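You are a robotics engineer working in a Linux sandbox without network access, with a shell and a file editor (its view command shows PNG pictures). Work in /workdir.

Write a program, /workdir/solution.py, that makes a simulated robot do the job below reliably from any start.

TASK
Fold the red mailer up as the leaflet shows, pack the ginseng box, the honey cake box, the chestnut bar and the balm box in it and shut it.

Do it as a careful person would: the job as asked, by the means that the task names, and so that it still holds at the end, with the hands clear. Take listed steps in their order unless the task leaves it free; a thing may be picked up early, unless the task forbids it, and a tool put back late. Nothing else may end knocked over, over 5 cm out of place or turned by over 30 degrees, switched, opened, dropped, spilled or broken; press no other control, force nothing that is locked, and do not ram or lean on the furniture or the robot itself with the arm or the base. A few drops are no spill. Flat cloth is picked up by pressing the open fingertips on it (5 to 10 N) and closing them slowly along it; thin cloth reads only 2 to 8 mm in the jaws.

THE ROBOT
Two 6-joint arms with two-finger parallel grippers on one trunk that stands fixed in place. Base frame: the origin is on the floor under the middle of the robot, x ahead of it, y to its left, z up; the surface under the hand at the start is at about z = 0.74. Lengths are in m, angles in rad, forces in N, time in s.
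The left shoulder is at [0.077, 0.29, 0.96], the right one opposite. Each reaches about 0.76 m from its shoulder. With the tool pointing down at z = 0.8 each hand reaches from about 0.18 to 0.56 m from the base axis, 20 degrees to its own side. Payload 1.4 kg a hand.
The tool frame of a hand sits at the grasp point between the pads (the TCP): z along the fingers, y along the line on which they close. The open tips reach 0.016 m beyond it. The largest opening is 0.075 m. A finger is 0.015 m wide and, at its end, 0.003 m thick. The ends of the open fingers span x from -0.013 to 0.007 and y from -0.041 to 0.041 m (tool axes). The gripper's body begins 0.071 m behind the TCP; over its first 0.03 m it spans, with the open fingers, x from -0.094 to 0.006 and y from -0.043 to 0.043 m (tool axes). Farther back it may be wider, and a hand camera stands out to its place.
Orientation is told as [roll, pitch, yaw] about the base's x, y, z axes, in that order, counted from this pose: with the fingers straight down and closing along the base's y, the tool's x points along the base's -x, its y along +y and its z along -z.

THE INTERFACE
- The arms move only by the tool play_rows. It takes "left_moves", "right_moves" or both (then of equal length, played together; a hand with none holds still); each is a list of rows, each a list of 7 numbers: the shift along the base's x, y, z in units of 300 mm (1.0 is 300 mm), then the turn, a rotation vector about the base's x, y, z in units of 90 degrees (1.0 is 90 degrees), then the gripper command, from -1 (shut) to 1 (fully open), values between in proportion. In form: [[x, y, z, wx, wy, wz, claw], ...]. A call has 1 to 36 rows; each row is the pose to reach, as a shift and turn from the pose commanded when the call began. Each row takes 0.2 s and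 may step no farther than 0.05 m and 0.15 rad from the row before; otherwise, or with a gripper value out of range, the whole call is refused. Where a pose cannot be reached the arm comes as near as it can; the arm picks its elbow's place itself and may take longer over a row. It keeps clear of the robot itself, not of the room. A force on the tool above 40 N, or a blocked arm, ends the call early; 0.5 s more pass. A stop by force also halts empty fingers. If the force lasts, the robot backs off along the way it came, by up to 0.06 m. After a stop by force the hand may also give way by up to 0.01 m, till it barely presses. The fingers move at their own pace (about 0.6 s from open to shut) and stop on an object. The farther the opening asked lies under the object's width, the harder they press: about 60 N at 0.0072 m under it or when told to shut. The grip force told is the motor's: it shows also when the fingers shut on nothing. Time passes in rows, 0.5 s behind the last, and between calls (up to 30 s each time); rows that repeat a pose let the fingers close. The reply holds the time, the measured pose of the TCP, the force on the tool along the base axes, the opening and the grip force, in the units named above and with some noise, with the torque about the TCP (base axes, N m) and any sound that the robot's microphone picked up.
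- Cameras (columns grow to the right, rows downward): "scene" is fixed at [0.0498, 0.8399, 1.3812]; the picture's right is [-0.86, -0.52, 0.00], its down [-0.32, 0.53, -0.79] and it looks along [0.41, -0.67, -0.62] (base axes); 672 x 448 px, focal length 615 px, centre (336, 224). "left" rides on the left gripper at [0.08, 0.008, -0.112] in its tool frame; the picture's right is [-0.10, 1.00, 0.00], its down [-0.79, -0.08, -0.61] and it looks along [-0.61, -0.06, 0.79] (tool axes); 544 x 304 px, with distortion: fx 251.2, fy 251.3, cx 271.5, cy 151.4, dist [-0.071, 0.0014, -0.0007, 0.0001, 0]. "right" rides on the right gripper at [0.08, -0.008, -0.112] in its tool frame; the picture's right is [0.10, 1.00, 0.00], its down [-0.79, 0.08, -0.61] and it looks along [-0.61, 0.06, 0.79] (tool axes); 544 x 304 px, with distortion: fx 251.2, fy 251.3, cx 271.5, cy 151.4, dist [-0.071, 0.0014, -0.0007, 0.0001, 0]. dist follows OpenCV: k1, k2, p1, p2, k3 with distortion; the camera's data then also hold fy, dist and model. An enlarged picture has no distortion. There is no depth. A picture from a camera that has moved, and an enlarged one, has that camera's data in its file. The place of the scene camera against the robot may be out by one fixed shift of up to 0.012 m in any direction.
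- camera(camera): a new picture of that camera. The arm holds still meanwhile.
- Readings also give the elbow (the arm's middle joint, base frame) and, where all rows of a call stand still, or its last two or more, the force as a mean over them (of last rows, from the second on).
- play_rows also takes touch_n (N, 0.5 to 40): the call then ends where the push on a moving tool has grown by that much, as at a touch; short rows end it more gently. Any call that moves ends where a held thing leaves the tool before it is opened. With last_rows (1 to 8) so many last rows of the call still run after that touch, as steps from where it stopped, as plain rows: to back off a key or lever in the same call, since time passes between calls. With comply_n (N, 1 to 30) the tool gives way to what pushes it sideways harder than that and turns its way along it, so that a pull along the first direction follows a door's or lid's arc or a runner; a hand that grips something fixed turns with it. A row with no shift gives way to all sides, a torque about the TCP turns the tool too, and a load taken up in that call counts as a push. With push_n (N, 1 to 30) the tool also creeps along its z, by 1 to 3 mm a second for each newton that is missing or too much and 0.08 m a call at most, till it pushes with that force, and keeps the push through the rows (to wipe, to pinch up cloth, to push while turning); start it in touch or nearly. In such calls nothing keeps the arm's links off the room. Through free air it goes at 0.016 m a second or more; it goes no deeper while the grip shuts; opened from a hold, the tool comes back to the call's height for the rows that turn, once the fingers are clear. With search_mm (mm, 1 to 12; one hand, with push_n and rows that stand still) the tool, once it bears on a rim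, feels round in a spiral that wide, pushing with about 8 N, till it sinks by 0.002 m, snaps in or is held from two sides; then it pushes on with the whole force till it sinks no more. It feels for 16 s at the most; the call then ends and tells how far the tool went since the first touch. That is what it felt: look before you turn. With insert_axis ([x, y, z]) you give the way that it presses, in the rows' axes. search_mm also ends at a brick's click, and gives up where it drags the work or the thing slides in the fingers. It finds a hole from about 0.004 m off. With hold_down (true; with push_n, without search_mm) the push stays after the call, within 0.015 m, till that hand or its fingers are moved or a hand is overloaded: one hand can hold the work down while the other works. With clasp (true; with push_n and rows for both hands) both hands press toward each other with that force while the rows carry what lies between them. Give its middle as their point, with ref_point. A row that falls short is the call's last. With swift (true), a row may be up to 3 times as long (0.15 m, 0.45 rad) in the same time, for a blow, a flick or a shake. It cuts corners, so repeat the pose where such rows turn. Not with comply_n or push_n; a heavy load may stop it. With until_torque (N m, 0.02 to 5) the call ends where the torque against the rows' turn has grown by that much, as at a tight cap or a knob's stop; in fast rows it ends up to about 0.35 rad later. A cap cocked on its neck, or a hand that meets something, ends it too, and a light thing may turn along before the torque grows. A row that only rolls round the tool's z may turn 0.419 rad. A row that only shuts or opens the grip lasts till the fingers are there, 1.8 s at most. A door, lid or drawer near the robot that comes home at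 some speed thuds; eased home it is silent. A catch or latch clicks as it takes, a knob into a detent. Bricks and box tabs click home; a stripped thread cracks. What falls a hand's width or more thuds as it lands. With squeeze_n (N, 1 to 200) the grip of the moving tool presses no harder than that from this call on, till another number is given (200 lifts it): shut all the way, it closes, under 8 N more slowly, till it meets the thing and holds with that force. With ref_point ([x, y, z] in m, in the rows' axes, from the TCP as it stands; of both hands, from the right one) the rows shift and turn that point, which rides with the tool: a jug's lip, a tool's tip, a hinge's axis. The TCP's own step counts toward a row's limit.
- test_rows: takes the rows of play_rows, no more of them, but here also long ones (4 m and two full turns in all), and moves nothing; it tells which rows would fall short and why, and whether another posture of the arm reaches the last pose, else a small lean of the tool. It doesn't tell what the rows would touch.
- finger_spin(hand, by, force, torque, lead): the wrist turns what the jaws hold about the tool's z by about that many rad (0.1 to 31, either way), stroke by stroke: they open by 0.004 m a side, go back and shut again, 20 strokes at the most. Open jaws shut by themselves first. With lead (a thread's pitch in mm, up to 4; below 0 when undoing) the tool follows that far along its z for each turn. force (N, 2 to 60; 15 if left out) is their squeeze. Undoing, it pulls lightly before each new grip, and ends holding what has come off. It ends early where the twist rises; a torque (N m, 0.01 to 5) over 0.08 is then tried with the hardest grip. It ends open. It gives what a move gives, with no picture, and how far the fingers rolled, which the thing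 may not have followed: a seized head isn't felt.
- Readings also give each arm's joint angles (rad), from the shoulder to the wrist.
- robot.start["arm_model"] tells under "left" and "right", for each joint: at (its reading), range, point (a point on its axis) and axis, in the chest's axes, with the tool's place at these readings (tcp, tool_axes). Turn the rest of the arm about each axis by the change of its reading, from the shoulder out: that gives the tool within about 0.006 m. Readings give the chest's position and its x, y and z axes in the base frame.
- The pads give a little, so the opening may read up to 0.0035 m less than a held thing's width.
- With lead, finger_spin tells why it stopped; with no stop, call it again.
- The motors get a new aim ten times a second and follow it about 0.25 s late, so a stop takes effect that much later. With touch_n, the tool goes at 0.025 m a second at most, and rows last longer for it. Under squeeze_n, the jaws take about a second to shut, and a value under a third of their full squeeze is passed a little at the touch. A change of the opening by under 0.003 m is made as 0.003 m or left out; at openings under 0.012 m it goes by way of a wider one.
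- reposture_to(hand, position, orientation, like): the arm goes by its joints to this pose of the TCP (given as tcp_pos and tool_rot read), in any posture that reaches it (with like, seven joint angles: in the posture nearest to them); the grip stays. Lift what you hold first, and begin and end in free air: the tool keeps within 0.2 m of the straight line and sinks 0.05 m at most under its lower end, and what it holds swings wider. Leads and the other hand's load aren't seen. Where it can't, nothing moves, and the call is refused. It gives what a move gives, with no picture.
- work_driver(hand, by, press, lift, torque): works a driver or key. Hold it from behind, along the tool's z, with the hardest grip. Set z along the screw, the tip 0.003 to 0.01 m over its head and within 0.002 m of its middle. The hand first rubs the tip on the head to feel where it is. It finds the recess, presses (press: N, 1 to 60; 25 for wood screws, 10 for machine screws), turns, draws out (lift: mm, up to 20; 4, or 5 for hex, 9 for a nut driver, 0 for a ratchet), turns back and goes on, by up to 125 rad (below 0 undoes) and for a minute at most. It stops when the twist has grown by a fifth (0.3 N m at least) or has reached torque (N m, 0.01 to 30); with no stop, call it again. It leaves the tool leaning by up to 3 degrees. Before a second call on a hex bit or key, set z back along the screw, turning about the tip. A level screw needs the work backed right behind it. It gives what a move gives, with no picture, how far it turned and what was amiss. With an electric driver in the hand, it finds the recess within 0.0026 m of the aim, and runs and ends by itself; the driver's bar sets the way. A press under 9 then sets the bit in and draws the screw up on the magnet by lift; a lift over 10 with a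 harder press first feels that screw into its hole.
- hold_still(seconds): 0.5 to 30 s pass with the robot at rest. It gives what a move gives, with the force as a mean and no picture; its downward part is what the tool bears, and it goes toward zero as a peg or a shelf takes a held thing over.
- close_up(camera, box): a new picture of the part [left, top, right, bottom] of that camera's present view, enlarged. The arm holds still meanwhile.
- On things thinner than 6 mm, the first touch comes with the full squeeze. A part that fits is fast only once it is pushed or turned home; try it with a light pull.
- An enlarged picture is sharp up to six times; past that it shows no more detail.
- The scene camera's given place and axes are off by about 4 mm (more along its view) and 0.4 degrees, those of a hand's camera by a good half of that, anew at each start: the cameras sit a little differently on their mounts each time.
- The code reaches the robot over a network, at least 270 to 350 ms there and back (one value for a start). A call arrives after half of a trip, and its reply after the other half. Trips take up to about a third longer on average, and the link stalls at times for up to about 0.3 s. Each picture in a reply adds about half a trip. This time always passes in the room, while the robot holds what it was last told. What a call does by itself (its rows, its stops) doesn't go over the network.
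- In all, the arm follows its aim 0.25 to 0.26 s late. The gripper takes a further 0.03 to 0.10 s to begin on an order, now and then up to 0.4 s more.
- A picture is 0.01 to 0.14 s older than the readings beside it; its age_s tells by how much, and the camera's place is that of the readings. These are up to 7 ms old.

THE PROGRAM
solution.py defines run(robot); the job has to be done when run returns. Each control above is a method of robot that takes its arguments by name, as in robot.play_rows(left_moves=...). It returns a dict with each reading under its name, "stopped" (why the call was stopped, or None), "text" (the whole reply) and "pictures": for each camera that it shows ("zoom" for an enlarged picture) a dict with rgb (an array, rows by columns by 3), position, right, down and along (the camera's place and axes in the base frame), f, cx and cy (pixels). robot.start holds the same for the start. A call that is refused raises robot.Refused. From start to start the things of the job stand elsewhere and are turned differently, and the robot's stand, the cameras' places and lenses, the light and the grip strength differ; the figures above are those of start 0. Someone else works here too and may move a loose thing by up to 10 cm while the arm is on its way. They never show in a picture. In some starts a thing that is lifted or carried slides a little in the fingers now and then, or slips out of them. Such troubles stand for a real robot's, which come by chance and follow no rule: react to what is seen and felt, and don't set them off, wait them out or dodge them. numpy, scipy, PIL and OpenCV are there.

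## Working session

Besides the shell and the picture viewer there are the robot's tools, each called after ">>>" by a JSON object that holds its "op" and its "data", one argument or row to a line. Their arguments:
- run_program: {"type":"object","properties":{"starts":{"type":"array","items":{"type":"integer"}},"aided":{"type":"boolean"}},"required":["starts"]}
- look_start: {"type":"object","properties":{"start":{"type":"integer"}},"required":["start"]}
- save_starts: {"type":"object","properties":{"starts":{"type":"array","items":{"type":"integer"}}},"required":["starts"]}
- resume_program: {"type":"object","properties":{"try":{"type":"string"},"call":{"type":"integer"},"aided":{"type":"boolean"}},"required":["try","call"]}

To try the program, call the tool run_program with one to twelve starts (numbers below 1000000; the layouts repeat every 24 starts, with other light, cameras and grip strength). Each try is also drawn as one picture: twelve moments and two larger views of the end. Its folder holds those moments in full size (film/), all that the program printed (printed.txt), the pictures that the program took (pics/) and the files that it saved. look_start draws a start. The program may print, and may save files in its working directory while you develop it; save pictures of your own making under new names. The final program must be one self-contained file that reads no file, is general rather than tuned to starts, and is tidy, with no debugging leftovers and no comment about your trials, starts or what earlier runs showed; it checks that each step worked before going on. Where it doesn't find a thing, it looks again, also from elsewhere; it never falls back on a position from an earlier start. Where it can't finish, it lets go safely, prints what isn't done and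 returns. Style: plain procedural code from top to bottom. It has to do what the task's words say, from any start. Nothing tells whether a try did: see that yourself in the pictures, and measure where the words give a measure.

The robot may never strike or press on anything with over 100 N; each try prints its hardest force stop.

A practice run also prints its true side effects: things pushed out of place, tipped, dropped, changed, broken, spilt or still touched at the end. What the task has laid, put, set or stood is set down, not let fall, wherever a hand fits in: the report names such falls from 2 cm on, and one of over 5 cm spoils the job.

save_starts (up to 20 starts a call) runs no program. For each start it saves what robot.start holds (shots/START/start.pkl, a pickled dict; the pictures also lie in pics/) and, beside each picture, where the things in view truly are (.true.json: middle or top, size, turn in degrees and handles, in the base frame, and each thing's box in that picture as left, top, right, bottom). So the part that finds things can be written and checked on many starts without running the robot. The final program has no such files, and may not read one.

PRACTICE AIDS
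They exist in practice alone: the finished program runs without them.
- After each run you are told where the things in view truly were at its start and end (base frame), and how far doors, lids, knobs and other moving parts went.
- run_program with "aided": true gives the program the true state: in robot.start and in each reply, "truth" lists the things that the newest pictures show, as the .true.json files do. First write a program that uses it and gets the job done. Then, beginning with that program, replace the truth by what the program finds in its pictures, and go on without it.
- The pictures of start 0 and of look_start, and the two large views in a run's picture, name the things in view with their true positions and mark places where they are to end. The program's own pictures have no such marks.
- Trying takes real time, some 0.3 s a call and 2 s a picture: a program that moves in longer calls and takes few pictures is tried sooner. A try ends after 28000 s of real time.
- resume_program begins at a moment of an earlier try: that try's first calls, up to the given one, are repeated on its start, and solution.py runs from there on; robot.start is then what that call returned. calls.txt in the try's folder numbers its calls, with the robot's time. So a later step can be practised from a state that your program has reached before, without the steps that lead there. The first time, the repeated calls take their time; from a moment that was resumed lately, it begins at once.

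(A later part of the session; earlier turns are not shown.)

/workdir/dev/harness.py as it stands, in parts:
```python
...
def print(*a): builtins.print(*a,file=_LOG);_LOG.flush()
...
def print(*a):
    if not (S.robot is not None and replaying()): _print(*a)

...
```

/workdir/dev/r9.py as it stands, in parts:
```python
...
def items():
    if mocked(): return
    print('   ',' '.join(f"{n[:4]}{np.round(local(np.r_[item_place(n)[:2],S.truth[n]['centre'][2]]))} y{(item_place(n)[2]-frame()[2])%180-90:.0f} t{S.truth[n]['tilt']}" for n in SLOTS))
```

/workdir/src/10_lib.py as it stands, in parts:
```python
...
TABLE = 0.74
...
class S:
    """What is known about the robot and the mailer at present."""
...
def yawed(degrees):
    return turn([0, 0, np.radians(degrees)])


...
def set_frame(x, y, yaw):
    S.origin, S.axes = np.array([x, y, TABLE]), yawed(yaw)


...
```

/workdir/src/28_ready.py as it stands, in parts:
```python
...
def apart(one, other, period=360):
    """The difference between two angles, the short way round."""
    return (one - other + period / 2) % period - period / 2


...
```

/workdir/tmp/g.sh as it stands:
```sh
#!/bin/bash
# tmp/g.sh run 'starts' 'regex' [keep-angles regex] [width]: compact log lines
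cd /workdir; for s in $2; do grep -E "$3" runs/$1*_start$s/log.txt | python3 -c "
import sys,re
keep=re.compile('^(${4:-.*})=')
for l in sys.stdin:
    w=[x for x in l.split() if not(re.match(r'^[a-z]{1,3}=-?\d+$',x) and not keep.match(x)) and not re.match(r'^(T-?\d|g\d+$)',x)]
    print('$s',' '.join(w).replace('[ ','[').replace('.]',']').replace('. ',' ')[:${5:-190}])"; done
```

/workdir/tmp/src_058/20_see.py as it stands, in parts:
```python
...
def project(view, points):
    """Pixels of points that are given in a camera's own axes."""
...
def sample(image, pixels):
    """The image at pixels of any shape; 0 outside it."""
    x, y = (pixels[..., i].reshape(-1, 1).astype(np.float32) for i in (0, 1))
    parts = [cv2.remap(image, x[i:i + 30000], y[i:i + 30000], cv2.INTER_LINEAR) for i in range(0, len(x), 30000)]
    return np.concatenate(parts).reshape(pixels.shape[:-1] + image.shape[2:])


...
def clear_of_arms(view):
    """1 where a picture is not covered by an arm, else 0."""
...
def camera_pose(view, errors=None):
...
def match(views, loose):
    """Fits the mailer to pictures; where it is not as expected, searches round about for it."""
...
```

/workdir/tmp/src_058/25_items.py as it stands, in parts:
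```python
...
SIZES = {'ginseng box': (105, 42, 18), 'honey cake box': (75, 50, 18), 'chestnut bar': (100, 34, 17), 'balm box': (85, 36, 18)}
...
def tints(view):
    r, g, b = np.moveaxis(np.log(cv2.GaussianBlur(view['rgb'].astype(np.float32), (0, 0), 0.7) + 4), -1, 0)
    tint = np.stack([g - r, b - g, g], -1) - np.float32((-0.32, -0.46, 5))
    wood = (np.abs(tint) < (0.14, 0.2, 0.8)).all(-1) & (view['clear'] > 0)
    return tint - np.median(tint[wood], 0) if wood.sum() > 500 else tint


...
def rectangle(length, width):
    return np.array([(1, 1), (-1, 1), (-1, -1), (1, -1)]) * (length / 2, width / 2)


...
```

```bash
cd /workdir
for s in 72 76 79 80 81 83 85 88 91 92 93 95; do echo -n "$s: "; tail -1 runs/059_start$s/log.txt | cut -c1-200; done; tmp/g.sh 059 '79' '^(   items|floor|carried|gripped|lost|plan inside|deeper|eased #[45]|down #[45]|pressed #[45]|== (pack|fold_w|shut)|Stop)' 'l|tf|llw|rlw' 230 | tail -32
```

```text
72: The mailer is folded, packed and shut.
76: The mailer is folded, packed and shut.
79: Stopped: the lid does not go right down. Not done: shutting the lid
80: The mailer is folded, packed and shut.
81: Stopped: the lid does not stay shut. Not done: shutting the lid
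83: The mailer is folded, packed and shut.
85: The mailer is folded, packed and shut.
88: The mailer is folded, packed and shut.
91: Stopped: the lid does not stay shut. Not done: shutting the lid
92: The mailer is folded, packed and shut.
93: The mailer is folded, packed and shut.
95: The mailer is folded, packed and shut.
79 gripped ches[-2 -2 4]t0 #38 r[225 194 5] lag[-1 -0 1] F[-0.1 0.2 -0.2] o33.5 |M[0 0 1] 0
79 gripped balm[0 -4 -8]t0 #51 r[158 360 17] lag[-0 -1 0] F[1 -0.6 0.1] o39.0 |M[0 0 1] 0
79 gripped hone[2 2 1]t0 #336 l[-394 113 8] lag[-0 -1 1] F[0.5 0.8 3 ] o49.7 llw=1 rlw=-1 |M[0 -0 1] -0
79 carried hone[2 0 2]t1 #338 l[-15 4 40] lag[1 1 0] F[-0.7 0.1 0 ] o49.7 |M[0 -0 1] -0
79 floor hone[2 0 1]t0 #339 l[-15 5 11] lag[0 0 0] F[0.1 0.7 -0.5] o49.7 |M[0 -0 1] -0
79 plan inside honey cake box 0.6 0.6 0.92 0.0 0.0
79 items hone[-14 2 12] y-1 t0 gins[-468 -34 9] y-80 t0 balm[327 196 9] y35 t0 ches[349 65 8] y41 t0
79 gripped gins[-18 -2 1]t0 #356 l[-486 -40 8] lag[0 -0 0] F[-0.4 0.4 1 ] o41.6 rlw=-1 |M[-0 0 1] 0
79 carried gins[-15 -2 2]t13 #358 l[-69 5 41] lag[-0 0 -1] F[-0.5 -0.2 -0.5] o41.6 llw=1 rlw=-1 |M[-0 0 1] 0
79 floor gins[-16 -1 1]t13 #359 l[-69 4 15] lag[0 0 0] F[-0.3 -0.1 0.4] o41.6 llw=1 rlw=-1 |M[-0 0 1] 0
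79 plan inside ginseng box 1.89 0.64 1.89 0.0 0.0
79 items hone[-10 2 12] y1 t0 gins[-66 -12 12] y0 t0 balm[326 198 9] y35 t0 ches[348 67 8] y41 t0
79 gripped balm[3 -2 -1]t0 #375 r[326 202 10] lag[1 1 -0] F[-0.4 -0.2 1.7] o35.6 llw=1 |M[-1 0 1] 0
79 carried balm[1 -1 2]t1 #377 r[40 3 40] lag[0 2 -0] F[-0 -0.2 1 ] o35.6 rlw=-1 |M[-1 0 1] 0
79 floor balm[2 -1 2]t0 #378 r[40 3 10] lag[0 0 0] F[0.1 -0.8 1.8] o35.6 |M[-1 0 1] 0
79 plan inside balm box 0.92 1.03 2.11 0.92 0.0
79 items hone[-19 3 12] y0 t0 gins[-67 -12 12] y0 t0 balm[33 5 12] y-1 t0 ches[347 67 8] y41 t0
79 gripped ches[-1 -4 2]t0 #394 r[351 70 7] lag[-0 -1 1] F[0.3 -0.1 -0.8] o33.8 llw=1 |M[-0 0 1] 0
79 carried ches[1 -4 2]t14 #396 r[75 6 41] lag[0 -1 -1] F[0.1 -0.8 -0.5] o33.8 llw=1 rlw=-1 |M[-0 0 1] 0
79 floor ches[1 -3 2]t15 #397 r[78 5 19] lag[0 0 0] F[0.4 -0.4 1 ] o33.8 llw=1 rlw=-1 |M[-0 0 1] 0
79 plan inside chestnut bar 0.83 0.93 2.07 0.99 0.83
79 items hone[-20 4 12] y-1 t0 gins[-66 -12 12] y0 t0 balm[23 5 12] y-1 t0 ches[67 4 11] y0 t0
79 == pack_all t931 #404 llw=1 rlw=-1 |M[-0 0 1] 0
79 == fold_wings t1075 #465 llw=92 rlw=91 tf=46 |M[-1 -1 1] 1
79 deeper #487 l[28 -38 82] lag[-4 -4 -3] F[-0.3 -1 3.2] o50.7 r[37 74 40] lag[1 -7 2] F[-0.5 2.1 -0.3] l=76 rlw=91 tf=100 |M[1 1 1] -0
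79 eased #488 l[27 -48 79] lag[-3 -10 -4] F[0.6 2.2 1.2] o74.9 r[37 78 39] lag[0 -1 1] F[0 1.6 0 ] l=76 rlw=91 tf=100 |M[1 -0 1] -0
79 down #489 l[27 -48 68] lag[-2 -11 -8] F[-3.8 -3.1 13.3] o74.9 l=84 rlw=91 tf=95 |M[1 -0 1] -0
79 pressed #492 l[24 -47 67] lag[-12 -14 -10] F[-1.1 -1.6 12.1] o74.9 l=84 rlw=91 tf=94 |M[2 -0 1] -0
79 Stopped: the lid does not go right down Not done: shutting the lid
```

```bash
cd /workdir; for s in 72 76 80 81 83 85 88 91 92 93 95; do grep '   items' runs/059_start$s/log.txt | tail -1 | sed "s/^/$s/; s/\. / /g; s/\.\]/]/g; s/  */ /g" | cut -c1-200; done;  tmp/g.sh 059 '72 76 80 83 85 88 92 93 95' '^(deeper|pressed #[45][0-9][0-9] l\[ ?[23][0-9]\.)' 'l|tf' 150
```

```text
72 items hone[-18 8 12] y-1 t0 gins[-64 5 12] y-1 t0 balm[25 7 12] y-1 t0 ches[69 10 11] y1 t0
76 items hone[-21 4 12] y-1 t0 gins[-68 11 12] y2 t0 balm[22 2 12] y-1 t0 ches[67 2 11] y1 t0
80 items hone[-18 20 12] y-1 t0 gins[-64 4 12] y0 t0 balm[25 4 12] y-1 t0 ches[69 3 11] y1 t0
81 items hone[-8 3 12] y2 t0 gins[-63 2 12] y0 t0 balm[27 1 23] y2 t61 ches[67 3 11] y1 t0
83 items hone[-15 6 12] y1 t0 gins[-63 3 12] y-1 t0 balm[28 6 12] y1 t0 ches[72 3 11] y0 t0
85 items hone[-20 11 12] y-1 t0 gins[-66 3 12] y-1 t0 balm[23 7 12] y-1 t0 ches[66 5 11] y1 t0
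88 items hone[-20 5 12] y-1 t0 gins[-66 12 12] y-1 t0 balm[23 2 12] y-1 t0 ches[67 6 11] y0 t0
91 items hone[-20 5 12] y-0 t0 gins[-67 4 12] y-0 t0 balm[24 8 12] y-2 t0 ches[68 1 11] y-0 t0
92 items hone[-18 5 12] y0 t0 gins[-67 6 12] y-1 t0 balm[26 5 12] y-1 t0 ches[66 5 11] y0 t0
93 items hone[-16 8 12] y-0 t0 gins[-64 14 12] y2 t0 balm[28 4 12] y-2 t0 ches[71 5 11] y-0 t0
95 items hone[-19 10 12] y-2 t0 gins[-66 5 12] y-1 t0 balm[23 2 12] y-2 t0 ches[69 8 11] y0 t0
72 deeper #558 l[28 -38 82] lag[-3 -4 -3] F[-0.3 -0.4 3.4] o51.5 r[38 74 42] lag[0 -6 0] F[1 2.4 0.7] l=74 tf=102 |M[1 -1 1] 0
76 deeper #499 l[28 -38 84] lag[-4 -7 -5] F[-1 0.4 2.2] o49.9 r[37 73 41] lag[1 -6 1] F[0.3 0.9 -0.1] l=72 tf=104 |M[-1 -0 1] 1
80 deeper #504 l[28 -37 82] lag[-4 -5 -4] F[-0.4 -1.6 2.7] o53.4 r[38 74 42] lag[-0 -5 0] F[-0.4 2.3 0.1] l=74 tf=101 |M[1 1 1] 0
83 deeper #503 l[27 -43 82] lag[-3 -6 -3] F[-0.7 -0.5 2.4] o52.4 r[40 72 39] lag[-2 -7 3] F[0.2 2.5 -0.6] l=76 tf=101 |M[-0 0 1] -3
85 deeper #487 l[28 -37 83] lag[-3 -6 -4] F[-0.2 -1.7 4 ] o49.2 r[36 73 40] lag[2 -10 2] F[-0.2 3.2 -0.3] l=75 tf=104 |M[-0 1 1] -0
88 deeper #542 l[29 -38 82] lag[-4 -5 -4] F[-0.4 -0.2 2.1] o49.4 r[37 73 39] lag[1 -5 3] F[-0.7 2 -1.1] l=74 tf=101 |M[-0 0 1] 1
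92 deeper #524 l[27 -37 82] lag[-3 -3 -4] F[-0.7 -1.6 4.1] o53.2 r[36 73 41] lag[2 -7 1] F[-0.9 2.2 0.6] l=75 tf=100 |M[-1 1 1] -1
93 deeper #546 l[28 -38 83] lag[-4 -5 -5] F[-1.3 -1.5 3 ] o53.1 r[37 74 41] lag[1 -6 1] F[-0.6 1.8 -1 ] l=74 tf=101 |M[-1 2 1] -0
95 deeper #507 l[30 -40 85] lag[-5 -8 -6] F[-0.2 -0.2 2 ] o52.4 r[40 74 43] lag[-2 -5 -1] F[0.4 1 -0.2] l=72 tf=102 |M[-0 0 1] 0
```

```bash
cd /workdir; for s in 72 76 79 80 81 83 85 88 91 92 93 95; do grep -E '^(sight|gripped|floor)' runs/059_start$s/log.txt | sed "s/\. / /g; s/\.\]/]/g; s/  */ /g; s/\[ /[/g" | awk -v s=$s '$1=="sight"{ if(substr($2,2)+0>250){ sub(/ at \[[^]]*\]/,""); sub(/z[0-9]+ tilt0/,""); sub(/sight /,""); printf "\n%s %s", s,$0; on=1} } $1!="sight" && on {match($0,/\[[^]]*\]/); printf " %s%s", substr($1,1,1), substr($0,RSTART,RLENGTH)}'; done | awk '{m=0; n=split($0,a,/[^0-9.-]+/); print}' | cut -c1-110
```

```text
72 #373 hone 0.62 0.33 err [-1.2 -4 -0.1]  #[-1.2 -4 -0.1] g[-84 -1 -1]
72 #386 hone 0.23 0.07 err [73.2 -5 0.5]  #[73.2 -5 0.5]
72 #388 hone 0.31 0.24 err [-1 -3.5 -0.1]  #[-1 -3.5 -0.1]
72 #390 hone 0.30 0.17 err [-5.2 -3.1 -0.1]  #[-5.2 -3.1 -0.1]
72 #406 hone 0.68 0.44 err [2.1 -3.1 0.5]  #[2.1 -3.1 0.5] g[-2 3 -2] f[-2 1 -2]
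72 #425 gins 0.45 0.33 err [1.2 2.4 -0.9]  #[1.2 2.4 -0.9] g[-1 -2 -0] f[-2 -3 3]
72 #444 balm 0.49 0.32 err [-3.7 2.6 0.3]  #[-3.7 2.6 0.3] g[4 -2 1] f[-1 1 2]
72 #463 ches 0.72 0.36 err [-6.7 -2.5 -0.7]  #[-6.7 -2.5 -0.7] g[7 1 3] f[4 2 1]
76 #345 hone 0.76 0.43 err [-4.8 -2.4 0.2]  #[-4.8 -2.4 0.2] g[5 2 2] f[1 -1 4]
76 #364 gins 0.57 0.32 err [18.2 -1.7 -0.6]  #[18.2 -1.7 -0.6] g[-18 2 4] f[-16 1 3]
76 #383 balm 0.83 0.61 err [2.5 -5.5 0.4]  #[2.5 -5.5 0.4] g[-3 5 3] f[-4 2 5]
76 #402 ches 0.85 0.42 err [0.4 -4 -0.2]  #[0.4 -4 -0.2] g[-2 4 3] f[-2 3 5]
79 #332 hone 0.40 0.49 err [-2.8 -2.8 0.8]  #[-2.8 -2.8 0.8] g[2 2 1] f[2 0 1]
79 #351 gins 0.67 0.40 err [17.9 1.6 1 ]  #[17.9 1.6 1 ] g[-18 -2 1] f[-16 -1 1]
79 #371 balm 0.85 0.66 err [-2.5 3.9 0 ]  #[-2.5 3.9 0 ] g[3 -2 -1] f[2 -1 2]
79 #390 ches 0.70 0.22 err [0.6 3.6 0 ]  #[0.6 3.6 0 ] g[-1 -4 2] f[1 -3 2]
80 #347 hone 0.33 0.15 err [199.3 -9.7 -59.3]  #[199.3 -9.7 -59.3]
80 #349 hone 0.40 0.14 err [185.3 -9.8 37.9]  #[185.3 -9.8 37.9]
80 #351 hone 0.17 0.29 err [14.5 -1.1 -1.1]  #[14.5 -1.1 -1.1] g[-16 2 3] f[-13 2 3]
80 #370 gins 0.55 0.80 err [1.7 2.9 -0.7]  #[1.7 2.9 -0.7] g[-1 -3 3] f[1 -3 3]
80 #389 balm 0.71 0.37 err [1.2 -1 -0.3]  #[1.2 -1 -0.3] g[-3 1 3] f[-3 1 4]
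80 #408 ches 0.76 0.51 err [1.5 2 -0.5]  #[1.5 2 -0.5] g[1 -1 3] f[1 -1 4]
81 #336 hone 0.78 0.46 err [-2.6 -3.4 -0.5]  #[-2.6 -3.4 -0.5] g[3 2 2] f[3 2 -3]
81 #355 gins 0.57 0.34 err [0.5 -2.4 -0.7]  #[0.5 -2.4 -0.7] g[-1 3 4] f[1 3 4]
81 #374 balm 0.83 0.57 err [-2.7 1.2 -0.3]  #[-2.7 1.2 -0.3] g[3 -2 0] f[5 -2 3]
81 #392 balm 0.82 0.64 err [-3 1.4 0.3]  #[-3 1.4 0.3] g[3 -3 1] f[7 -3 4]
81 #411 ches 0.64 0.43 err [1.8 1.8 -0.1]  #[1.8 1.8 -0.1] g[-3 -2 2] f[-1 -2 1]
81 #429 ches 0.64 0.46 err [1.6 1.2 -0.7]  #[1.6 1.2 -0.7] g[-1 -1 2] f[1 -3 2]
83 #332 hone 0.82 0.51 err [2.9 2.8 -0.4]  #[2.9 2.8 -0.4] g[-3 -0 1] f[-1 -1 1]
83 #351 gins 0.47 0.56 err [-0.7 3.6 -1 ]  #[-0.7 3.6 -1 ] g[1 -4 2]
83 #364 gins 0.48 0.50 err [-1.6 4 0 ]  #[-1.6 4 0 ] g[1 -3 1] f[1 3 2]
83 #384 balm 0.90 0.59 err [-1.3 -3 -1 ]  #[-1.3 -3 -1 ] g[2 2 2] f[0 -0 2]
83 #403 ches 0.86 0.47 err [-1.4 0.2 -0.4]  #[-1.4 0.2 -0.4] g[0 -0 -0] f[-2 1 1]
85 #315 hone 0.18 0.20 err [0.9 3.5 -0.2]  #[0.9 3.5 -0.2]
85 #317 hone 0.76 0.41 err [-3.1 6.7 0.4]  #[-3.1 6.7 0.4] g[4 -3 2] f[4 0 -4]
85 #336 gins 0.63 0.80 err [1.4 3.9 0.6]  #[1.4 3.9 0.6] g[-2 -2 3] f[-1 -0 3]
85 #355 balm 0.85 0.53 err [3.1 0.8 0 ]  #[3.1 0.8 0 ] g[-2 -2 -0] f[1 -2 2]
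85 #375 ches 0.88 0.53 err [4 -3.7 -0.6]  #[4 -3.7 -0.6] g[-2 3 1] f[1 2 0]
88 #374 hone 0.81 0.51 err [-4.5 4.7 -0.6]  #[-4.5 4.7 -0.6] g[61 -12 3]
88 #387 hone 0.65 0.45 err [-3.7 3.7 -0.6]  #[-3.7 3.7 -0.6]
88 #389 hone 0.77 0.50 err [-4.9 3.4 -1.2]  #[-4.9 3.4 -1.2] g[4 -4 2] f[0 -2 3]
88 #408 gins 0.55 0.34 err [18.7 -4.3 -1 ]  #[18.7 -4.3 -1 ] g[-19 4 4] f[-16 2 5]
88 #427 balm 0.82 0.30 err [1 -6 -0.6]  #[1 -6 -0.6] g[-1 5 1] f[-2 2 3]
88 #446 ches 0.88 0.65 err [1.2 4.2 -0.6]  #[1.2 4.2 -0.6] g[-2 -5 2] f[-2 -2 2]
91 #311 hone 0.75 0.52 err [4.5 4.3 -0 ]  #[4.5 4.3 -0 ] g[-5 -3 0] f[-3 0 1]
91 #330 gins 0.51 0.40 err [-0.5 -2.4 -0.6]  #[-0.5 -2.4 -0.6] g[-0 2 1] f[1 1 2]
91 #349 balm 0.88 0.52 err [-1.5 -1.4 -0 ]  #[-1.5 -1.4 -0 ] g[1 1 3] f[-1 -2 4]
91 #369 ches 0.84 0.45 err [1.9 -2.1 -0.6]  #[1.9 -2.1 -0.6] g[-3 3 3] f[-4 4 3]
92 #351 hone 0.76 0.43 err [-5.4 1.1 -0.6]  #[-5.4 1.1 -0.6] g[5 -2 2] f[0 -1 3]
92 #370 gins 0.67 0.84 err [1.8 -1.8 -0.4]  #[1.8 -1.8 -0.4] g[-1 3 3] f[1 -1 2]
92 #390 balm 0.89 0.73 err [0.8 -3.1 -0 ]  #[0.8 -3.1 -0 ] g[-1 3 4] f[-1 2 4]
92 #409 ches 0.86 0.74 err [-2.2 4.3 -0.8]  #[-2.2 4.3 -0.8] g[1 -4 3] f[0 -3 3]
92 #427 ches 0.86 0.71 err [-1.7 4.8 -0.8]  #[-1.7 4.8 -0.8] g[1 -4 4] f[-1 -3 4]
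93 #382 hone 0.72 0.45 err [3.6 3.1 0.5]  #[3.6 3.1 0.5] g[-5 -2 2] f[-1 2 4]
93 #401 gins 0.42 0.38 err [22 3.1 -0.5]  #[22 3.1 -0.5] g[-21 -4 1] f[-18 3 1]
93 #420 balm 0.84 0.24 err [8.6 0.2 0.7]  #[8.6 0.2 0.7] g[-10 -1 -3]
93 #431 balm 0.86 0.56 err [7 0.3 0.7]  #[7 0.3 0.7] g[-7 -1 1] f[-2 -1 3]
93 #450 ches 0.88 0.50 err [1.5 4 0.5]  #[1.5 4 0.5] g[-0 -5 -1] f[1 0 0]
95 #323 hone 0.72 0.50 err [-2.7 1.4 0.6]  #[-2.7 1.4 0.6] g[5 -1 2] f[2 -0 4]
95 #343 gins 0.68 0.59 err [2.2 -0.7 -0.2]  #[2.2 -0.7 -0.2] g[-0 0 2]
95 #357 gins 0.55 0.17 err [-228.5 -30.1 -68.2]  #[-228.5 -30.1 -68.2]
95 #359 gins 0.55 0.76 err [0.9 -2.6 -0.4]  #[0.9 -2.6 -0.4]
95 #361 gins 0.66 0.67 err [0.4 -1.3 -0.4]  #[0.4 -1.3 -0.4] g[-1 0 3] f[0 0 3]
95 #380 balm 0.85 0.36 err [4.1 -5.2 -0.2]  #[4.1 -5.2 -0.2] g[-4 5 -0] f[-3 2 1]
95 #399 ches 0.85 0.60 err [-0.4 4.2 -1.4]  #[-0.4 4.2 -1.4] g[-1 -3 1]
95 #410 ches 0.86 0.59 err [1.9 1.1 -0.4]  #[1.9 1.1 -0.4] g[-2 -0 0] f[2 1 0]
```

```bash
cd /workdir; tmp/g.sh 059 '81' '^(   items|floor|lost|plan inside)' 'l|tf' 150;  tmp/g.sh 059 '81 91' '^(under #[56]|open|deeper|pressed #[56]|look.*#[56][0-9][0-9] |\(71|   !!.*(stop|block|OOR))' 'l|tf|llw|rlw' 200 | cut -c1-200 | head -48
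```

```text
81 floor hone[3 2 -3]t0 #343 l[-13 5 15] lag[0 0 0] F[0.3 -0.4 0.2] o49.3 |M[0 0 1] 0
81 plan inside honey cake box 0.57 0.57 0.58 0.0 0.01
81 items hone[-11 2 12] y0 t0 gins[-364 -80 9] y-52 t0 balm[326 196 9] y49 t0 ches[373 12 8] y20 t0
81 floor gins[1 3 4]t13 #362 l[-70 4 13] lag[0 0 0] F[-0.1 0.1 -0.8] o41.8 |M[-0 0 1] 0
81 plan inside ginseng box 1.68 0.73 1.68 0.0 0.01
81 items hone[-6 4 12] y4 t0 gins[-64 2 12] y0 t0 balm[325 197 9] y49 t0 ches[372 13 8] y20 t0
81 floor balm[5 -2 3]t4 #381 r[42 4 26] lag[0 0 0] F[0.7 -0 -1.2] o35.5 |M[0 0 1] 0
81 lost #383 r[324 199 28] lag[0 0 0] F[0.3 0.2 -1 ] o35.5 |M[0 0 1] 0
81 items hone[-6 3 12] y4 t0 gins[-64 2 12] y0 t0 balm[324 194 9] y49 t0 ches[372 12 8] y20 t0
81 floor balm[7 -3 4]t1 #399 r[40 5 26] lag[0 0 0] F[0.2 -0 0.4] o35.5 |M[1 0 1] 0
81 plan inside balm box 0.97 0.78 2.08 0.97 0.0
81 items hone[-5 3 12] y4 t0 gins[-63 2 12] y0 t0 balm[35 -0 21] y1 t40 ches[373 12 8] y20 t0
81 floor ches[-1 -2 1]t14 #418 r[74 6 26] lag[0 0 0] F[-1 0.5 0 ] o33.8 |M[1 -0 1] 0
81 lost #420 r[376 8 7] lag[0 0 0] F[0.2 0.7 -0.6] o33.8 |M[1 -0 1] 0
81 items hone[-5 3 12] y4 t0 gins[-63 2 12] y0 t0 balm[34 -1 22] y3 t40 ches[374 9 8] y20 t0
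81 floor ches[1 -3 2]t14 #436 r[75 4 13] lag[0 0 0] F[-0.2 0.4 -0.1] o33.5 |M[1 0 1] 0
81 plan inside chestnut bar 0.74 0.71 2.2 1.04 0.74
81 items hone[-8 3 12] y2 t0 gins[-63 2 12] y0 t0 balm[27 1 23] y2 t61 ches[67 3 11] y1 t0
81 opened #117 l[-51 -59 44] lag[4 11 2] F[-1.1 -2.5 -1.6] o12.7 r[82 19 1] lag[21 -0 -16] F[-0.2 -0.6 13.3] |M[-3 6 1] -3
81 look 0.09 #502 t1114 err [-0.3 -0.7 -0 ] lid=-0/-0 flap=45/45
81 look 0.06 #508 t1128 err [0.5 0.9 0.2] lid=-0/-0 flap=43/45
81 (71, 111) #521 l[27 -59 91] lag[1 5 2] F[-1.1 -3.3 1.8] o47.5 r[38 74 42] lag[-0 -0 0] F[-0.8 -0.3 -0.1] l=74 rlw=89 tf=59 |M[1 -0 1] -0
81 deeper #522 l[28 -65 89] lag[-4 -5 -4] F[-0.7 0.1 1.1] o50.5 r[38 74 42] lag[-0 -1 0] F[-0.2 1.1 -0.1] l=75 rlw=89 tf=45 |M[1 -1 1] -0
81 pressed #527 l[26 -80 62] lag[-13 -12 -9] F[0.5 -1.3 9.4] o75.0 l=87 rlw=89 tf=36 |M[1 -2 1] -0
81 look 0.03 #534 t1191 err [-0.8 0.8 -0.7] lid=58/55 flap=32/37
81 under #538 l[-76 -85 106] lag[1 -0 -0] F[-0.6 0.7 0 ] r[104 -59 65] lag[10 2 -11] F[-0.3 -0.6 8.6] llw=91 l=55 rlw=89 tf=37 |M[-0 1 1] 1
81 open #540 l[-76 75 219] lag[1 0 2] F[-0.1 -1.4 -1.5] r[103 -58 65] lag[10 2 -10] F[-0.1 -0.1 9 ] llw=91 l=-2 rlw=89 tf=34 |M[8 15 1] -7
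81 look 0.06 #545 t1223 err [-1.5 0.5 0.2] lid=25/26 flap=38/36
81 look 0.06 #549 t1232 err [0.4 -1.3 -0.1] lid=26/26 flap=37/36
81 (71, 111) #565 l[30 -32 85] lag[-2 -1 -3] F[-0.1 0.2 2.2] o49.5 r[38 77 40] lag[-0 -3 2] F[0.2 0.6 0.1] llw=91 l=87 rlw=89 tf=45 |M[-0 1 1] 0
81 deeper #566 l[26 -49 81] lag[-1 -1 -2] F[-0 -0.9 1.3] o52.5 r[38 74 40] lag[-0 -3 2] F[0.4 0.5 -0.4] llw=91 l=82 rlw=89 tf=44 |M[-0 -2 1] 0
81 pressed #571 l[24 -59 63] lag[-10 -12 -9] F[0.1 -1.5 8.8] o75.0 llw=91 l=87 rlw=89 tf=39 |M[-0 -2 1] 0
81 look 0.04 #578 t1299 err [-1.3 1.3 -0.1] lid=58/55 flap=34/39
81 under #582 l[-76 -86 103] lag[1 1 2] F[-0.1 0.9 -1.1] r[104 -57 65] lag[11 2 -11] F[1 -0.3 9.7] llw=91 l=55 rlw=89 tf=39 |M[-0 1 1] 0
81 open #584 l[-77 74 219] lag[2 -0 1] F[-0.7 -1.7 -0.9] r[104 -57 65] lag[11 1 -11] F[0.2 -0.1 9.7] llw=91 l=-3 rlw=89 tf=34 |M[7 12 2] -6
81 look 0.08 #589 t1330 err [-1.1 1.1 -0.7] lid=24/24 flap=38/37
81 look 0.08 #593 t1339 err [0.1 0.2 -1 ] lid=24/24 flap=37/37
81 (71, 111) #609 l[29 -32 85] lag[-1 0 -2] F[0 -0.6 2.4] o49.5 r[39 76 41] lag[-1 -2 1] F[-0.1 0.2 -0.5] llw=91 l=86 rlw=89 tf=45 |M[-0 1 1] 0
81 deeper #610 l[27 -49 81] lag[-2 -1 -2] F[0 -0.7 1.4] o52.5 r[39 74 41] lag[-1 -2 1] F[0.4 -0.6 0.2] llw=91 l=82 rlw=89 tf=45 |M[-0 -2 1] 0
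81 pressed #615 l[25 -58 62] lag[-9 -12 -8] F[1 -1.3 11.1] o75.0 llw=91 l=87 rlw=89 tf=38 |M[-0 -2 1] 0
81 look 0.04 #622 t1407 err [-1.2 -0.1 -0.3] lid=58/55 flap=34/39
81 under #626 l[-75 -85 103] lag[-0 1 2] F[0.5 0.8 0 ] r[102 -58 65] lag[12 0 -11] F[0.6 0.4 7.8] llw=91 l=55 rlw=89 tf=39 |M[-0 1 1] 0
81 !! left hand OOR row 14 (row 14: joint 4 at its end (1 is at the shoulder); short by 0.012 m and 0.0 rad)
81 !! left hand OOR row 1 (row 1: joint 4 at its end (1 is at the shoulder); short by 0.009 m and 0.0 rad)
81 !! left hand OOR row 1 (row 1: joint 4 at its end (1 is at the shoulder); short by 0.008 m and 0.0 rad)
81 !! left hand OOR row 1 (row 1: joint 4 at its end (1 is at the shoulder); short by 0.016 m and 0.0 rad)
81 open #631 l[-76 62 209] lag[1 -18 9] F[0.1 -2.5 -0.6] r[103 -57 65] lag[12 -0 -12] F[0.6 0 8.3] llw=91 rlw=89 tf=35 |M[4 11 1] -6
81 look 0.08 #636 t1440 err [-0.6 1.6 -0.2] lid=24/26 flap=42/40
81 look 0.07 #640 t1448 err [0.7 0.2 -0.4] lid=25/26 flap=41/40
81 (71, 111) #656 l[33 -31 86] lag[-5 -3 -1] F[-0.9 0.5 2.2] o49.3 r[40 76 41] lag[-2 -2 1] F[-0.4 0.1 -0.8] llw=91 l=86 rlw=89 tf=44 |M[2 -6 1] -2
81 deeper #657 l[31 -42 81] lag[-5 -7 -2] F[-0.2 0 0.8] o52.2 r[40 74 41] lag[-2 -2 1] F[-0.6 -0.4 0.5] llw=91 l=86 rlw=89 tf=44 |M[1 -8 1] -2
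81 pressed #664 l[28 -63 63] lag[-12 -26 -9] F[-0.1 -0.4 10.9] o75.0 llw=91 l=87 rlw=89 tf=36 |M[2 -9 1] -3
81 look 0.03 #671 t1520 err [-1.2 -0.2 -0.6] lid=58/55 flap=34/39
81 !! left hand OOR row 3 (row 3: joint 4 at its end (1 is at the shoulder); short by 0.003 m and 0.07 rad)
81 !! left hand OOR row 2 (row 2: joint 4 at its end (1 is at the shoulder); short by 0.004 m and 0.105 rad)
81 !! left hand OOR row 2 (row 2: joint 4 at its end (1 is at the shoulder); short by 0.005 m and 0.105 rad)
81 under #679 l[-75 -85 105] lag[-0 0 0] F[-0.2 0.7 -0.2] r[105 -57 65] lag[16 -4 -12] F[-2.2 -0.3 6.4] llw=91 l=55 rlw=89 tf=39 |M[-1 1 1] -0
81 !! left hand OOR row 9 (row 9: joint 4 at its end (1 is at the shoulder); short by 0.008 m and 0.0 rad)
81 !! left hand OOR row 1 (row 1: joint 4 at its end (1 is at the shoulder); short by 0.008 m and 0.0 rad)
81 !! left hand OOR row 1 (row 1: joint 4 at its end (1 is at the shoulder); short by 0.015 m and 0.0 rad)
81 open #683 l[-77 -9 190] lag[2 -9 6] F[-0.2 -1.1 -0.7] r[106 -58 64] lag[16 -4 -12] F[0.9 0.9 8.4] llw=91 l=20 rlw=89 tf=37 |M[-0 2 4] -0 tilt1
81 !! left hand OOR row 1 (row 1: joint 4 at its end (1 is at the shoulder); short by 0.014 m and 0.0 rad)
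81 !! left hand OOR row 1 (row 1: joint 4 at its end (1 is at the shoulder); short by 0.01 m and 0.017 rad)
81 !! left hand OOR row 1 (row 1: joint 4 at its end (1 is at the shoulder); short by 0.008 m and 0.0 rad)
81 !! left hand OOR row 1 (row 1: joint 4 at its end (1 is at the shoulder); short by 0.018 m and 0.0 rad)
81 look 0.09 #691 t1560 err [-1.9 -2 -0 ] lid=13/16 flap=33/37
```

```bash
cd /workdir; ls runs/059_start76 | grep -E '^v3[4-9]' | tr '\n' ' '; cat > tmp/sights.py <<'EOF'
"""collect all close sightings (picture + truth) from the aided runs"""
import glob,re,pickle,os
out=[]
for d in sorted(glob.glob('/workdir/runs/05[5-9]_start*')+glob.glob('/workdir/runs/06*_start*')):
    if not os.path.exists(d+'/log.txt'): continue
    for l in open(d+'/log.txt'):
        m=re.match(r'sight #(\d+) (\w+) ([\d.]+) ([\d.]+) at \[([^]]*)\] err \[([^]]*)\]',l)
        if m:
            f=glob.glob(f'{d}/v{int(m[1]):03d}_*.pkl')
            if f: out.append((f[0],m[2],float(m[3]),float(m[4]),[float(x) for x in m[5].split()],[float(x) for x in m[6].split()]))
pickle.dump(out,open('/workdir/tmp/sights.pk','wb'));print(len(out))
for o in out:
    if 9<abs(o[5][0])<30 and o[3]>.2: print(o[0][14:],o[1:4],o[5])
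EOF
python3 tmp/sights.py
```

```text
v341_scene.pkl v342_left.pkl v343_right.pkl v345_left.pkl v358_left.pkl v360_scene.pkl v361_left.pkl v362_right.pkl v364_left.pkl v377_left.pkl v379_scene.pkl v380_left.pkl v381_right.pkl v383_right.pkl v396_right.pkl v398_scene.pkl v399_left.pkl 386
055_start21/v035_left.pkl ('gins', 0.48, 0.36) [15.9, 1.5, 0.8]
055_start21/v046_left.pkl ('gins', 0.46, 0.28) [13.6, 1.7, -0.4]
055_start9/v047_left.pkl ('gins', 0.57, 0.33) [12.2, -4.4, -0.0]
056_start10/v049_left.pkl ('gins', 0.55, 0.32) [18.0, -0.6, 0.9]
056_start14/v045_left.pkl ('gins', 0.6, 0.38) [11.6, -2.9, 0.4]
056_start16/v364_left.pkl ('gins', 0.54, 0.47) [22.0, -2.9, -0.3]
056_start5/v036_right.pkl ('balm', 0.79, 0.84) [14.9, 9.1, -0.8]
056_start7/v354_left.pkl ('gins', 0.69, 0.33) [17.7, -3.0, -0.1]
058_start12/v356_left.pkl ('gins', 0.57, 0.37) [18.9, 0.4, -0.0]
058_start14/v045_left.pkl ('gins', 0.62, 0.37) [10.9, -2.6, -0.6]
058_start5/v034_left.pkl ('gins', 0.49, 0.23) [15.4, -3.9, -0.8]
059_start76/v364_left.pkl ('gins', 0.57, 0.32) [18.2, -1.7, -0.6]
059_start79/v351_left.pkl ('gins', 0.67, 0.4) [17.9, 1.6, 1.0]
059_start80/v351_left.pkl ('hone', 0.17, 0.29) [14.5, -1.1, -1.1]
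059_start88/v408_left.pkl ('gins', 0.55, 0.34) [18.7, -4.3, -1.0]
059_start93/v035_left.pkl ('gins', 0.5, 0.28) [19.6, 2.8, 0.5]
059_start93/v061_left.pkl ('gins', 0.54, 0.49) [22.4, 3.3, -0.5]
059_start93/v401_left.pkl ('gins', 0.42, 0.38) [22.0, 3.1, -0.5]
```

```bash
cd /workdir; cat > tmp/s1.py <<'EOF'
import glob,pickle,sys
for f in sorted(glob.glob('/workdir/src/*.py')): exec(open(f).read())
SI=pickle.load(open('/workdir/tmp/sights.pk','rb'))
NAME={n[:4]:n for n in SIZES}
def load(o):
    d=pickle.load(open(o[0],'rb'));S.errors=d['errors'];S.pos,S.rot,S.gap=d['pos'],d['rot'],d['gap'];S.folds=d['folds'];set_frame(*d['frame'])
    v=d['view'];v['clear']=clear_of_arms(v);n=NAME[o[1]]
    p=np.array(o[4])/(1e3,1e3,1);e=np.array(o[5]);t=d['truth'][n]
    yaw=p[2]-e[2];k=round(apart(yaw,t['yaw'])/180)*180;yaw_t=yaw-k
    true=np.r_[p[:2]-yawed(yaw_t)[:2,:2]@e[:2]/1e3,yaw_t]
    return n,v,p,true,d
def crop(n,v,places,size=330,z=0):
    eye,ax=camera_pose(v);c=project(v,(np.r_[places[0][:2],TABLE+.01]-eye)@ax);k=size/150
    M=np.array([[k,0,size/2-k*c[0]],[0,k,size*.4-k*c[1]]]);im=cv2.warpAffine(v['rgb'],M,(size,int(size*.8)),flags=cv2.INTER_CUBIC)
    for p,col in zip(places,((0,255,0),(255,0,255),(0,255,255))):
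        P=np.c_[rectangle(*SIZES[n][:2])/1e3,np.full(4,TABLE+z+SIZES[n][2]/1e3)]@yawed(p[2]).T+(*p[:2],0)
        for q in project(v,(P-eye)@ax)@M[:,:2].T+M[:,2]: cv2.circle(im,q.astype(int).tolist(),2,col,-1)
    return im
def mont(ims,name,w=4):
    ims=ims+[ims[0]*0]*(-len(ims)%w);cv2.imwrite('/workdir/tmp/'+name,np.vstack([np.hstack(ims[i:i+w]) for i in range(0,len(ims),w)])[...,::-1])
if __name__=='__main__':
    bad=[o for o in SI if 9<abs(o[5][0])<30 and o[3]>.2][::2][:8]+[o for o in SI if o[1]=='gins' and abs(o[5][0])<3][:40:10]
    ims=[]
    for o in bad: n,v,p,t,d=load(o);ims.append(crop(n,v,[t,p]))
    mont(ims,'sight_a.png')
EOF
python3 tmp/s1.py
```

```text
(no output)
```

View /workdir/tmp/sight_a.png

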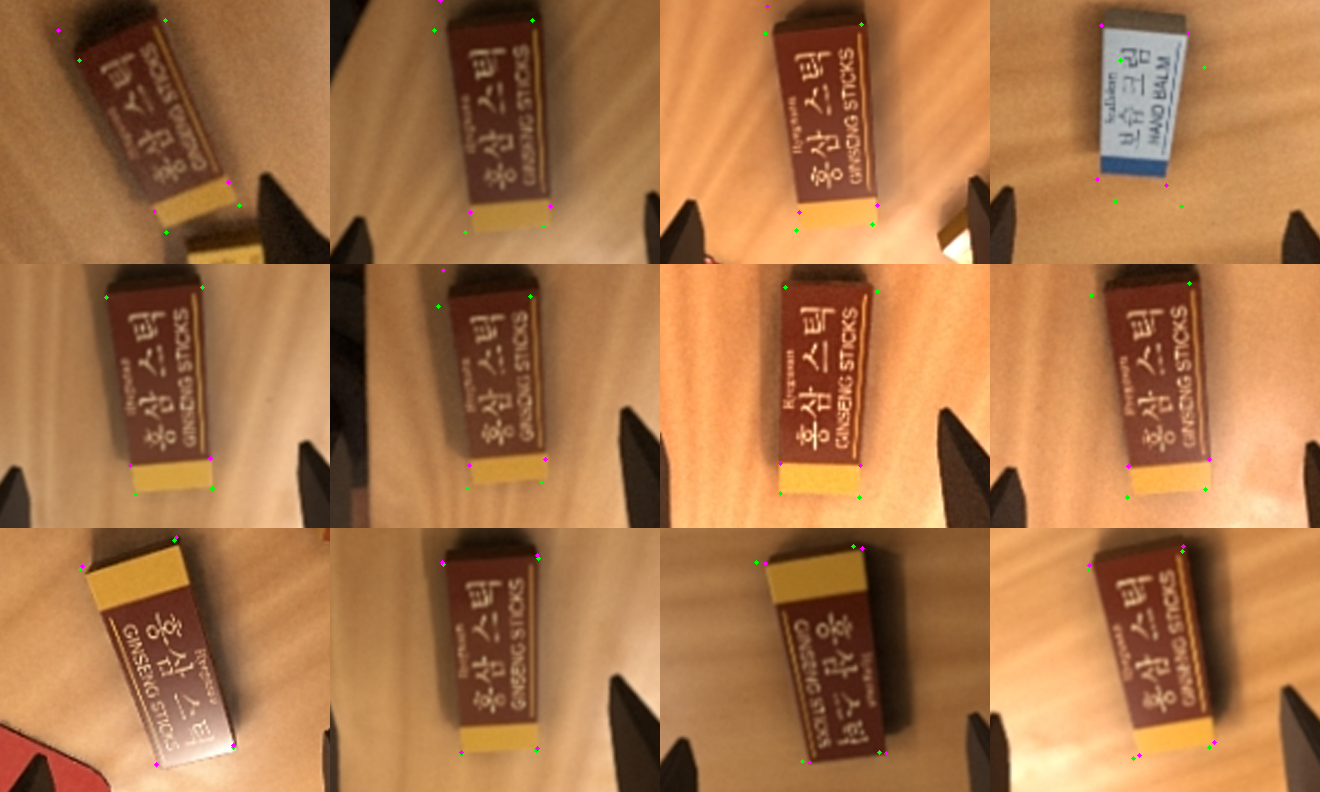

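```bash
cd /workdir; cat > tmp/s2.py <<'EOF'
exec(open('/workdir/tmp/s1.py').read().split("if __name__")[0])
np.set_printoptions(precision=2,suppress=True,linewidth=200)
R={};ims={}
for o in SI:
    if abs(o[5][0])>6 or abs(o[5][1])>7 or abs(o[5][2])>3 or o[3]<.2: continue
    n,v,p,t,d=load(o);L,W,H=np.divide(SIZES[n],1e3);eye,ax=camera_pose(v);T=tints(v)
    def mean(xs): return np.median(sample(T,project(v,(np.array([(x*L,y*W,TABLE+H) for x in xs for y in np.linspace(-.35,.35,7)])@yawed(p[2]).T+(*p[:2],0)-eye)@ax)),0)
    R.setdefault(n,[]).append(np.r_[mean((.36,.4,.44)),mean((-.36,-.4,-.44)),mean(np.linspace(-.25,.25,9)),abs(apart(p[2],t[2]))>90,abs(apart(p[2],d['truth'][n]['yaw']))>90])
    ims.setdefault(n,[]).append(crop(n,v,[t,p],220))
for n,r in R.items():
    r=np.array(r);print(n,len(r),'flipped',r[:,-1].mean())
    for k in(0,1):
        q=r[r[:,-1]==k]
        if len(q): print('  ',k,len(q),'+end',np.median(q[:,:3],0),q[:,:3].std(0),'-end',np.median(q[:,3:6],0),q[:,3:6].std(0),'mid',np.median(q[:,6:9],0),q[:,6:9].std(0))
mont([im for n in ims for im in ims[n][::len(ims[n])//6][:6]],'sight_b.png',6)
EOF
python3 tmp/s2.py
```

```text
ginseng box 65 flipped 0.8923077
   0 7 +end [-0.42 -0.07 -1.07] [0.09 0.1  0.18] -end [ 0.03 -0.28  0.19] [0.03 0.19 0.12] mid [-0.16  0.13 -0.64] [0.12 0.15 0.25]
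   1 58 +end [ 0.02 -0.47  0.15] [0.02 0.13 0.09] -end [-0.32 -0.01 -0.93] [0.17 0.15 0.38] mid [-0.19  0.06 -0.65] [0.1  0.11 0.21]
chestnut bar 82 flipped 0.085365854
   0 75 +end [ 0.36 -0.04  0.16] [0.02 0.05 0.07] -end [ 0.49 -0.19 -0.49] [0.09 0.23 0.31] mid [ 0.36 -0.03  0.11] [0.02 0.07 0.08]
   1 7 +end [ 0.43 -0.04 -0.28] [0.11 0.31 0.46] -end [ 0.36 -0.01  0.21] [0.01 0.02 0.05] mid [ 0.35 -0.    0.16] [0.01 0.07 0.07]
balm box 99 flipped 0.4040404
   0 59 +end [0.36 0.49 0.23] [0.02 0.02 0.1 ] -end [ 0.59  0.74 -0.39] [0.14 0.1  0.31] mid [0.36 0.5  0.2 ] [0.02 0.01 0.11]
   1 40 +end [ 0.65  0.78 -0.45] [0.1  0.06 0.14] -end [0.35 0.49 0.26] [0.03 0.02 0.1 ] mid [0.36 0.49 0.23] [0.02 0.02 0.08]
honey cake box 74 flipped 1.0
   1 74 +end [-0.38 -0.38 -0.54] [0.14 0.35 0.25] -end [ 0.07 -0.37  0.33] [0.08 0.23 0.11] mid [ 0.07 -0.35  0.32] [0.07 0.17 0.1 ]
```

View /workdir/tmp/sight_b.png

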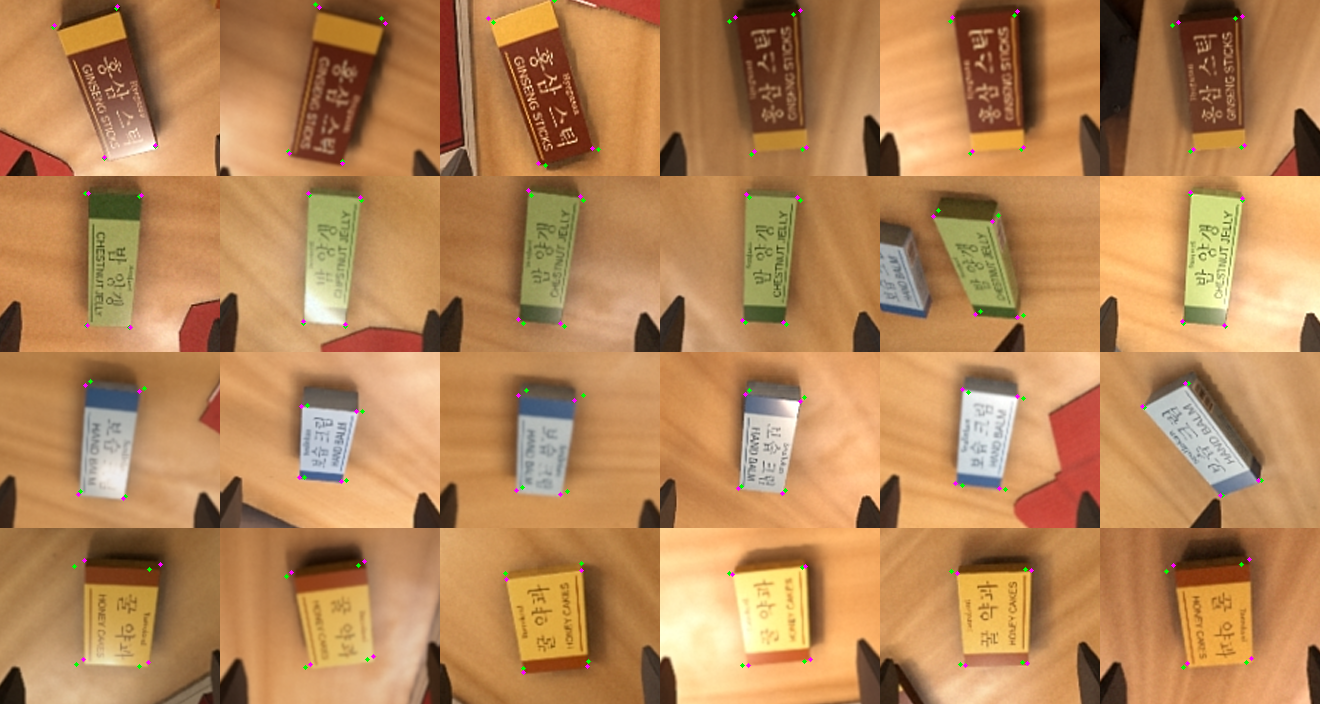

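```bash
cd /workdir; cat > tmp/s3.py <<'EOF'
exec(open('/workdir/tmp/s1.py').read().split("if __name__")[0])
np.set_printoptions(precision=2,suppress=True,linewidth=200)
R={}
for o in SI:
    if abs(o[5][0])>5 or abs(o[5][1])>7 or abs(o[5][2])>3 or o[3]<.3: continue
    n,v,p,t,d=load(o);L,W,H=np.divide(SIZES[n],1e3);eye,ax=camera_pose(v);T=tints(v)
    if abs(apart(p[2],d['truth'][n]['yaw']))<90: p=p+(0,0,180)
    xs=np.arange(-60,61)/1e3
    prof=sample(T,project(v,(np.array([[(x,y*W,TABLE+H) for y in np.linspace(-.35,.35,9)] for x in xs])@yawed(p[2]).T+(*p[:2],0)-eye)@ax)).mean(1)*(2,2,1)
    g=np.linalg.norm(prof[3:]-prof[:-3],axis=1);x=(xs[3:]+xs[:-3])/2;m=(x>L*.2)&(x<L/2-.005);i=np.argmax(g*m)
    R.setdefault(n,[]).append(np.r_[(L/2-x[i])/L,(L/2-x[i])*1e3,prof[i+4]-prof[i-1]])
for n,r in R.items(): r=np.array(r);print(n,len(r),np.median(r,0),np.percentile(r[:,1],(10,25,75,90)),r.std(0))
EOF
python3 tmp/s3.py
```

```text
ginseng box 60 [ 0.17 18.    0.8  -0.51  1.05] [17. 18. 18. 19.] [0.01 0.72 0.32 0.27 0.27]
chestnut bar 73 [ 0.15 15.5   0.24 -0.4  -0.62] [14.5 14.5 15.5 15.5] [0.02 2.44 0.14 0.26 0.21]
balm box 94 [ 0.14 12.    0.43  0.45 -0.6 ] [11. 11. 13. 14.] [0.02 1.45 0.23 0.16 0.17]
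honey cake box 58 [ 0.15 11.   -0.88 -0.5  -0.89] [10.  11.  14.  14.3] [0.02 1.7  0.18 0.58 0.13]
```

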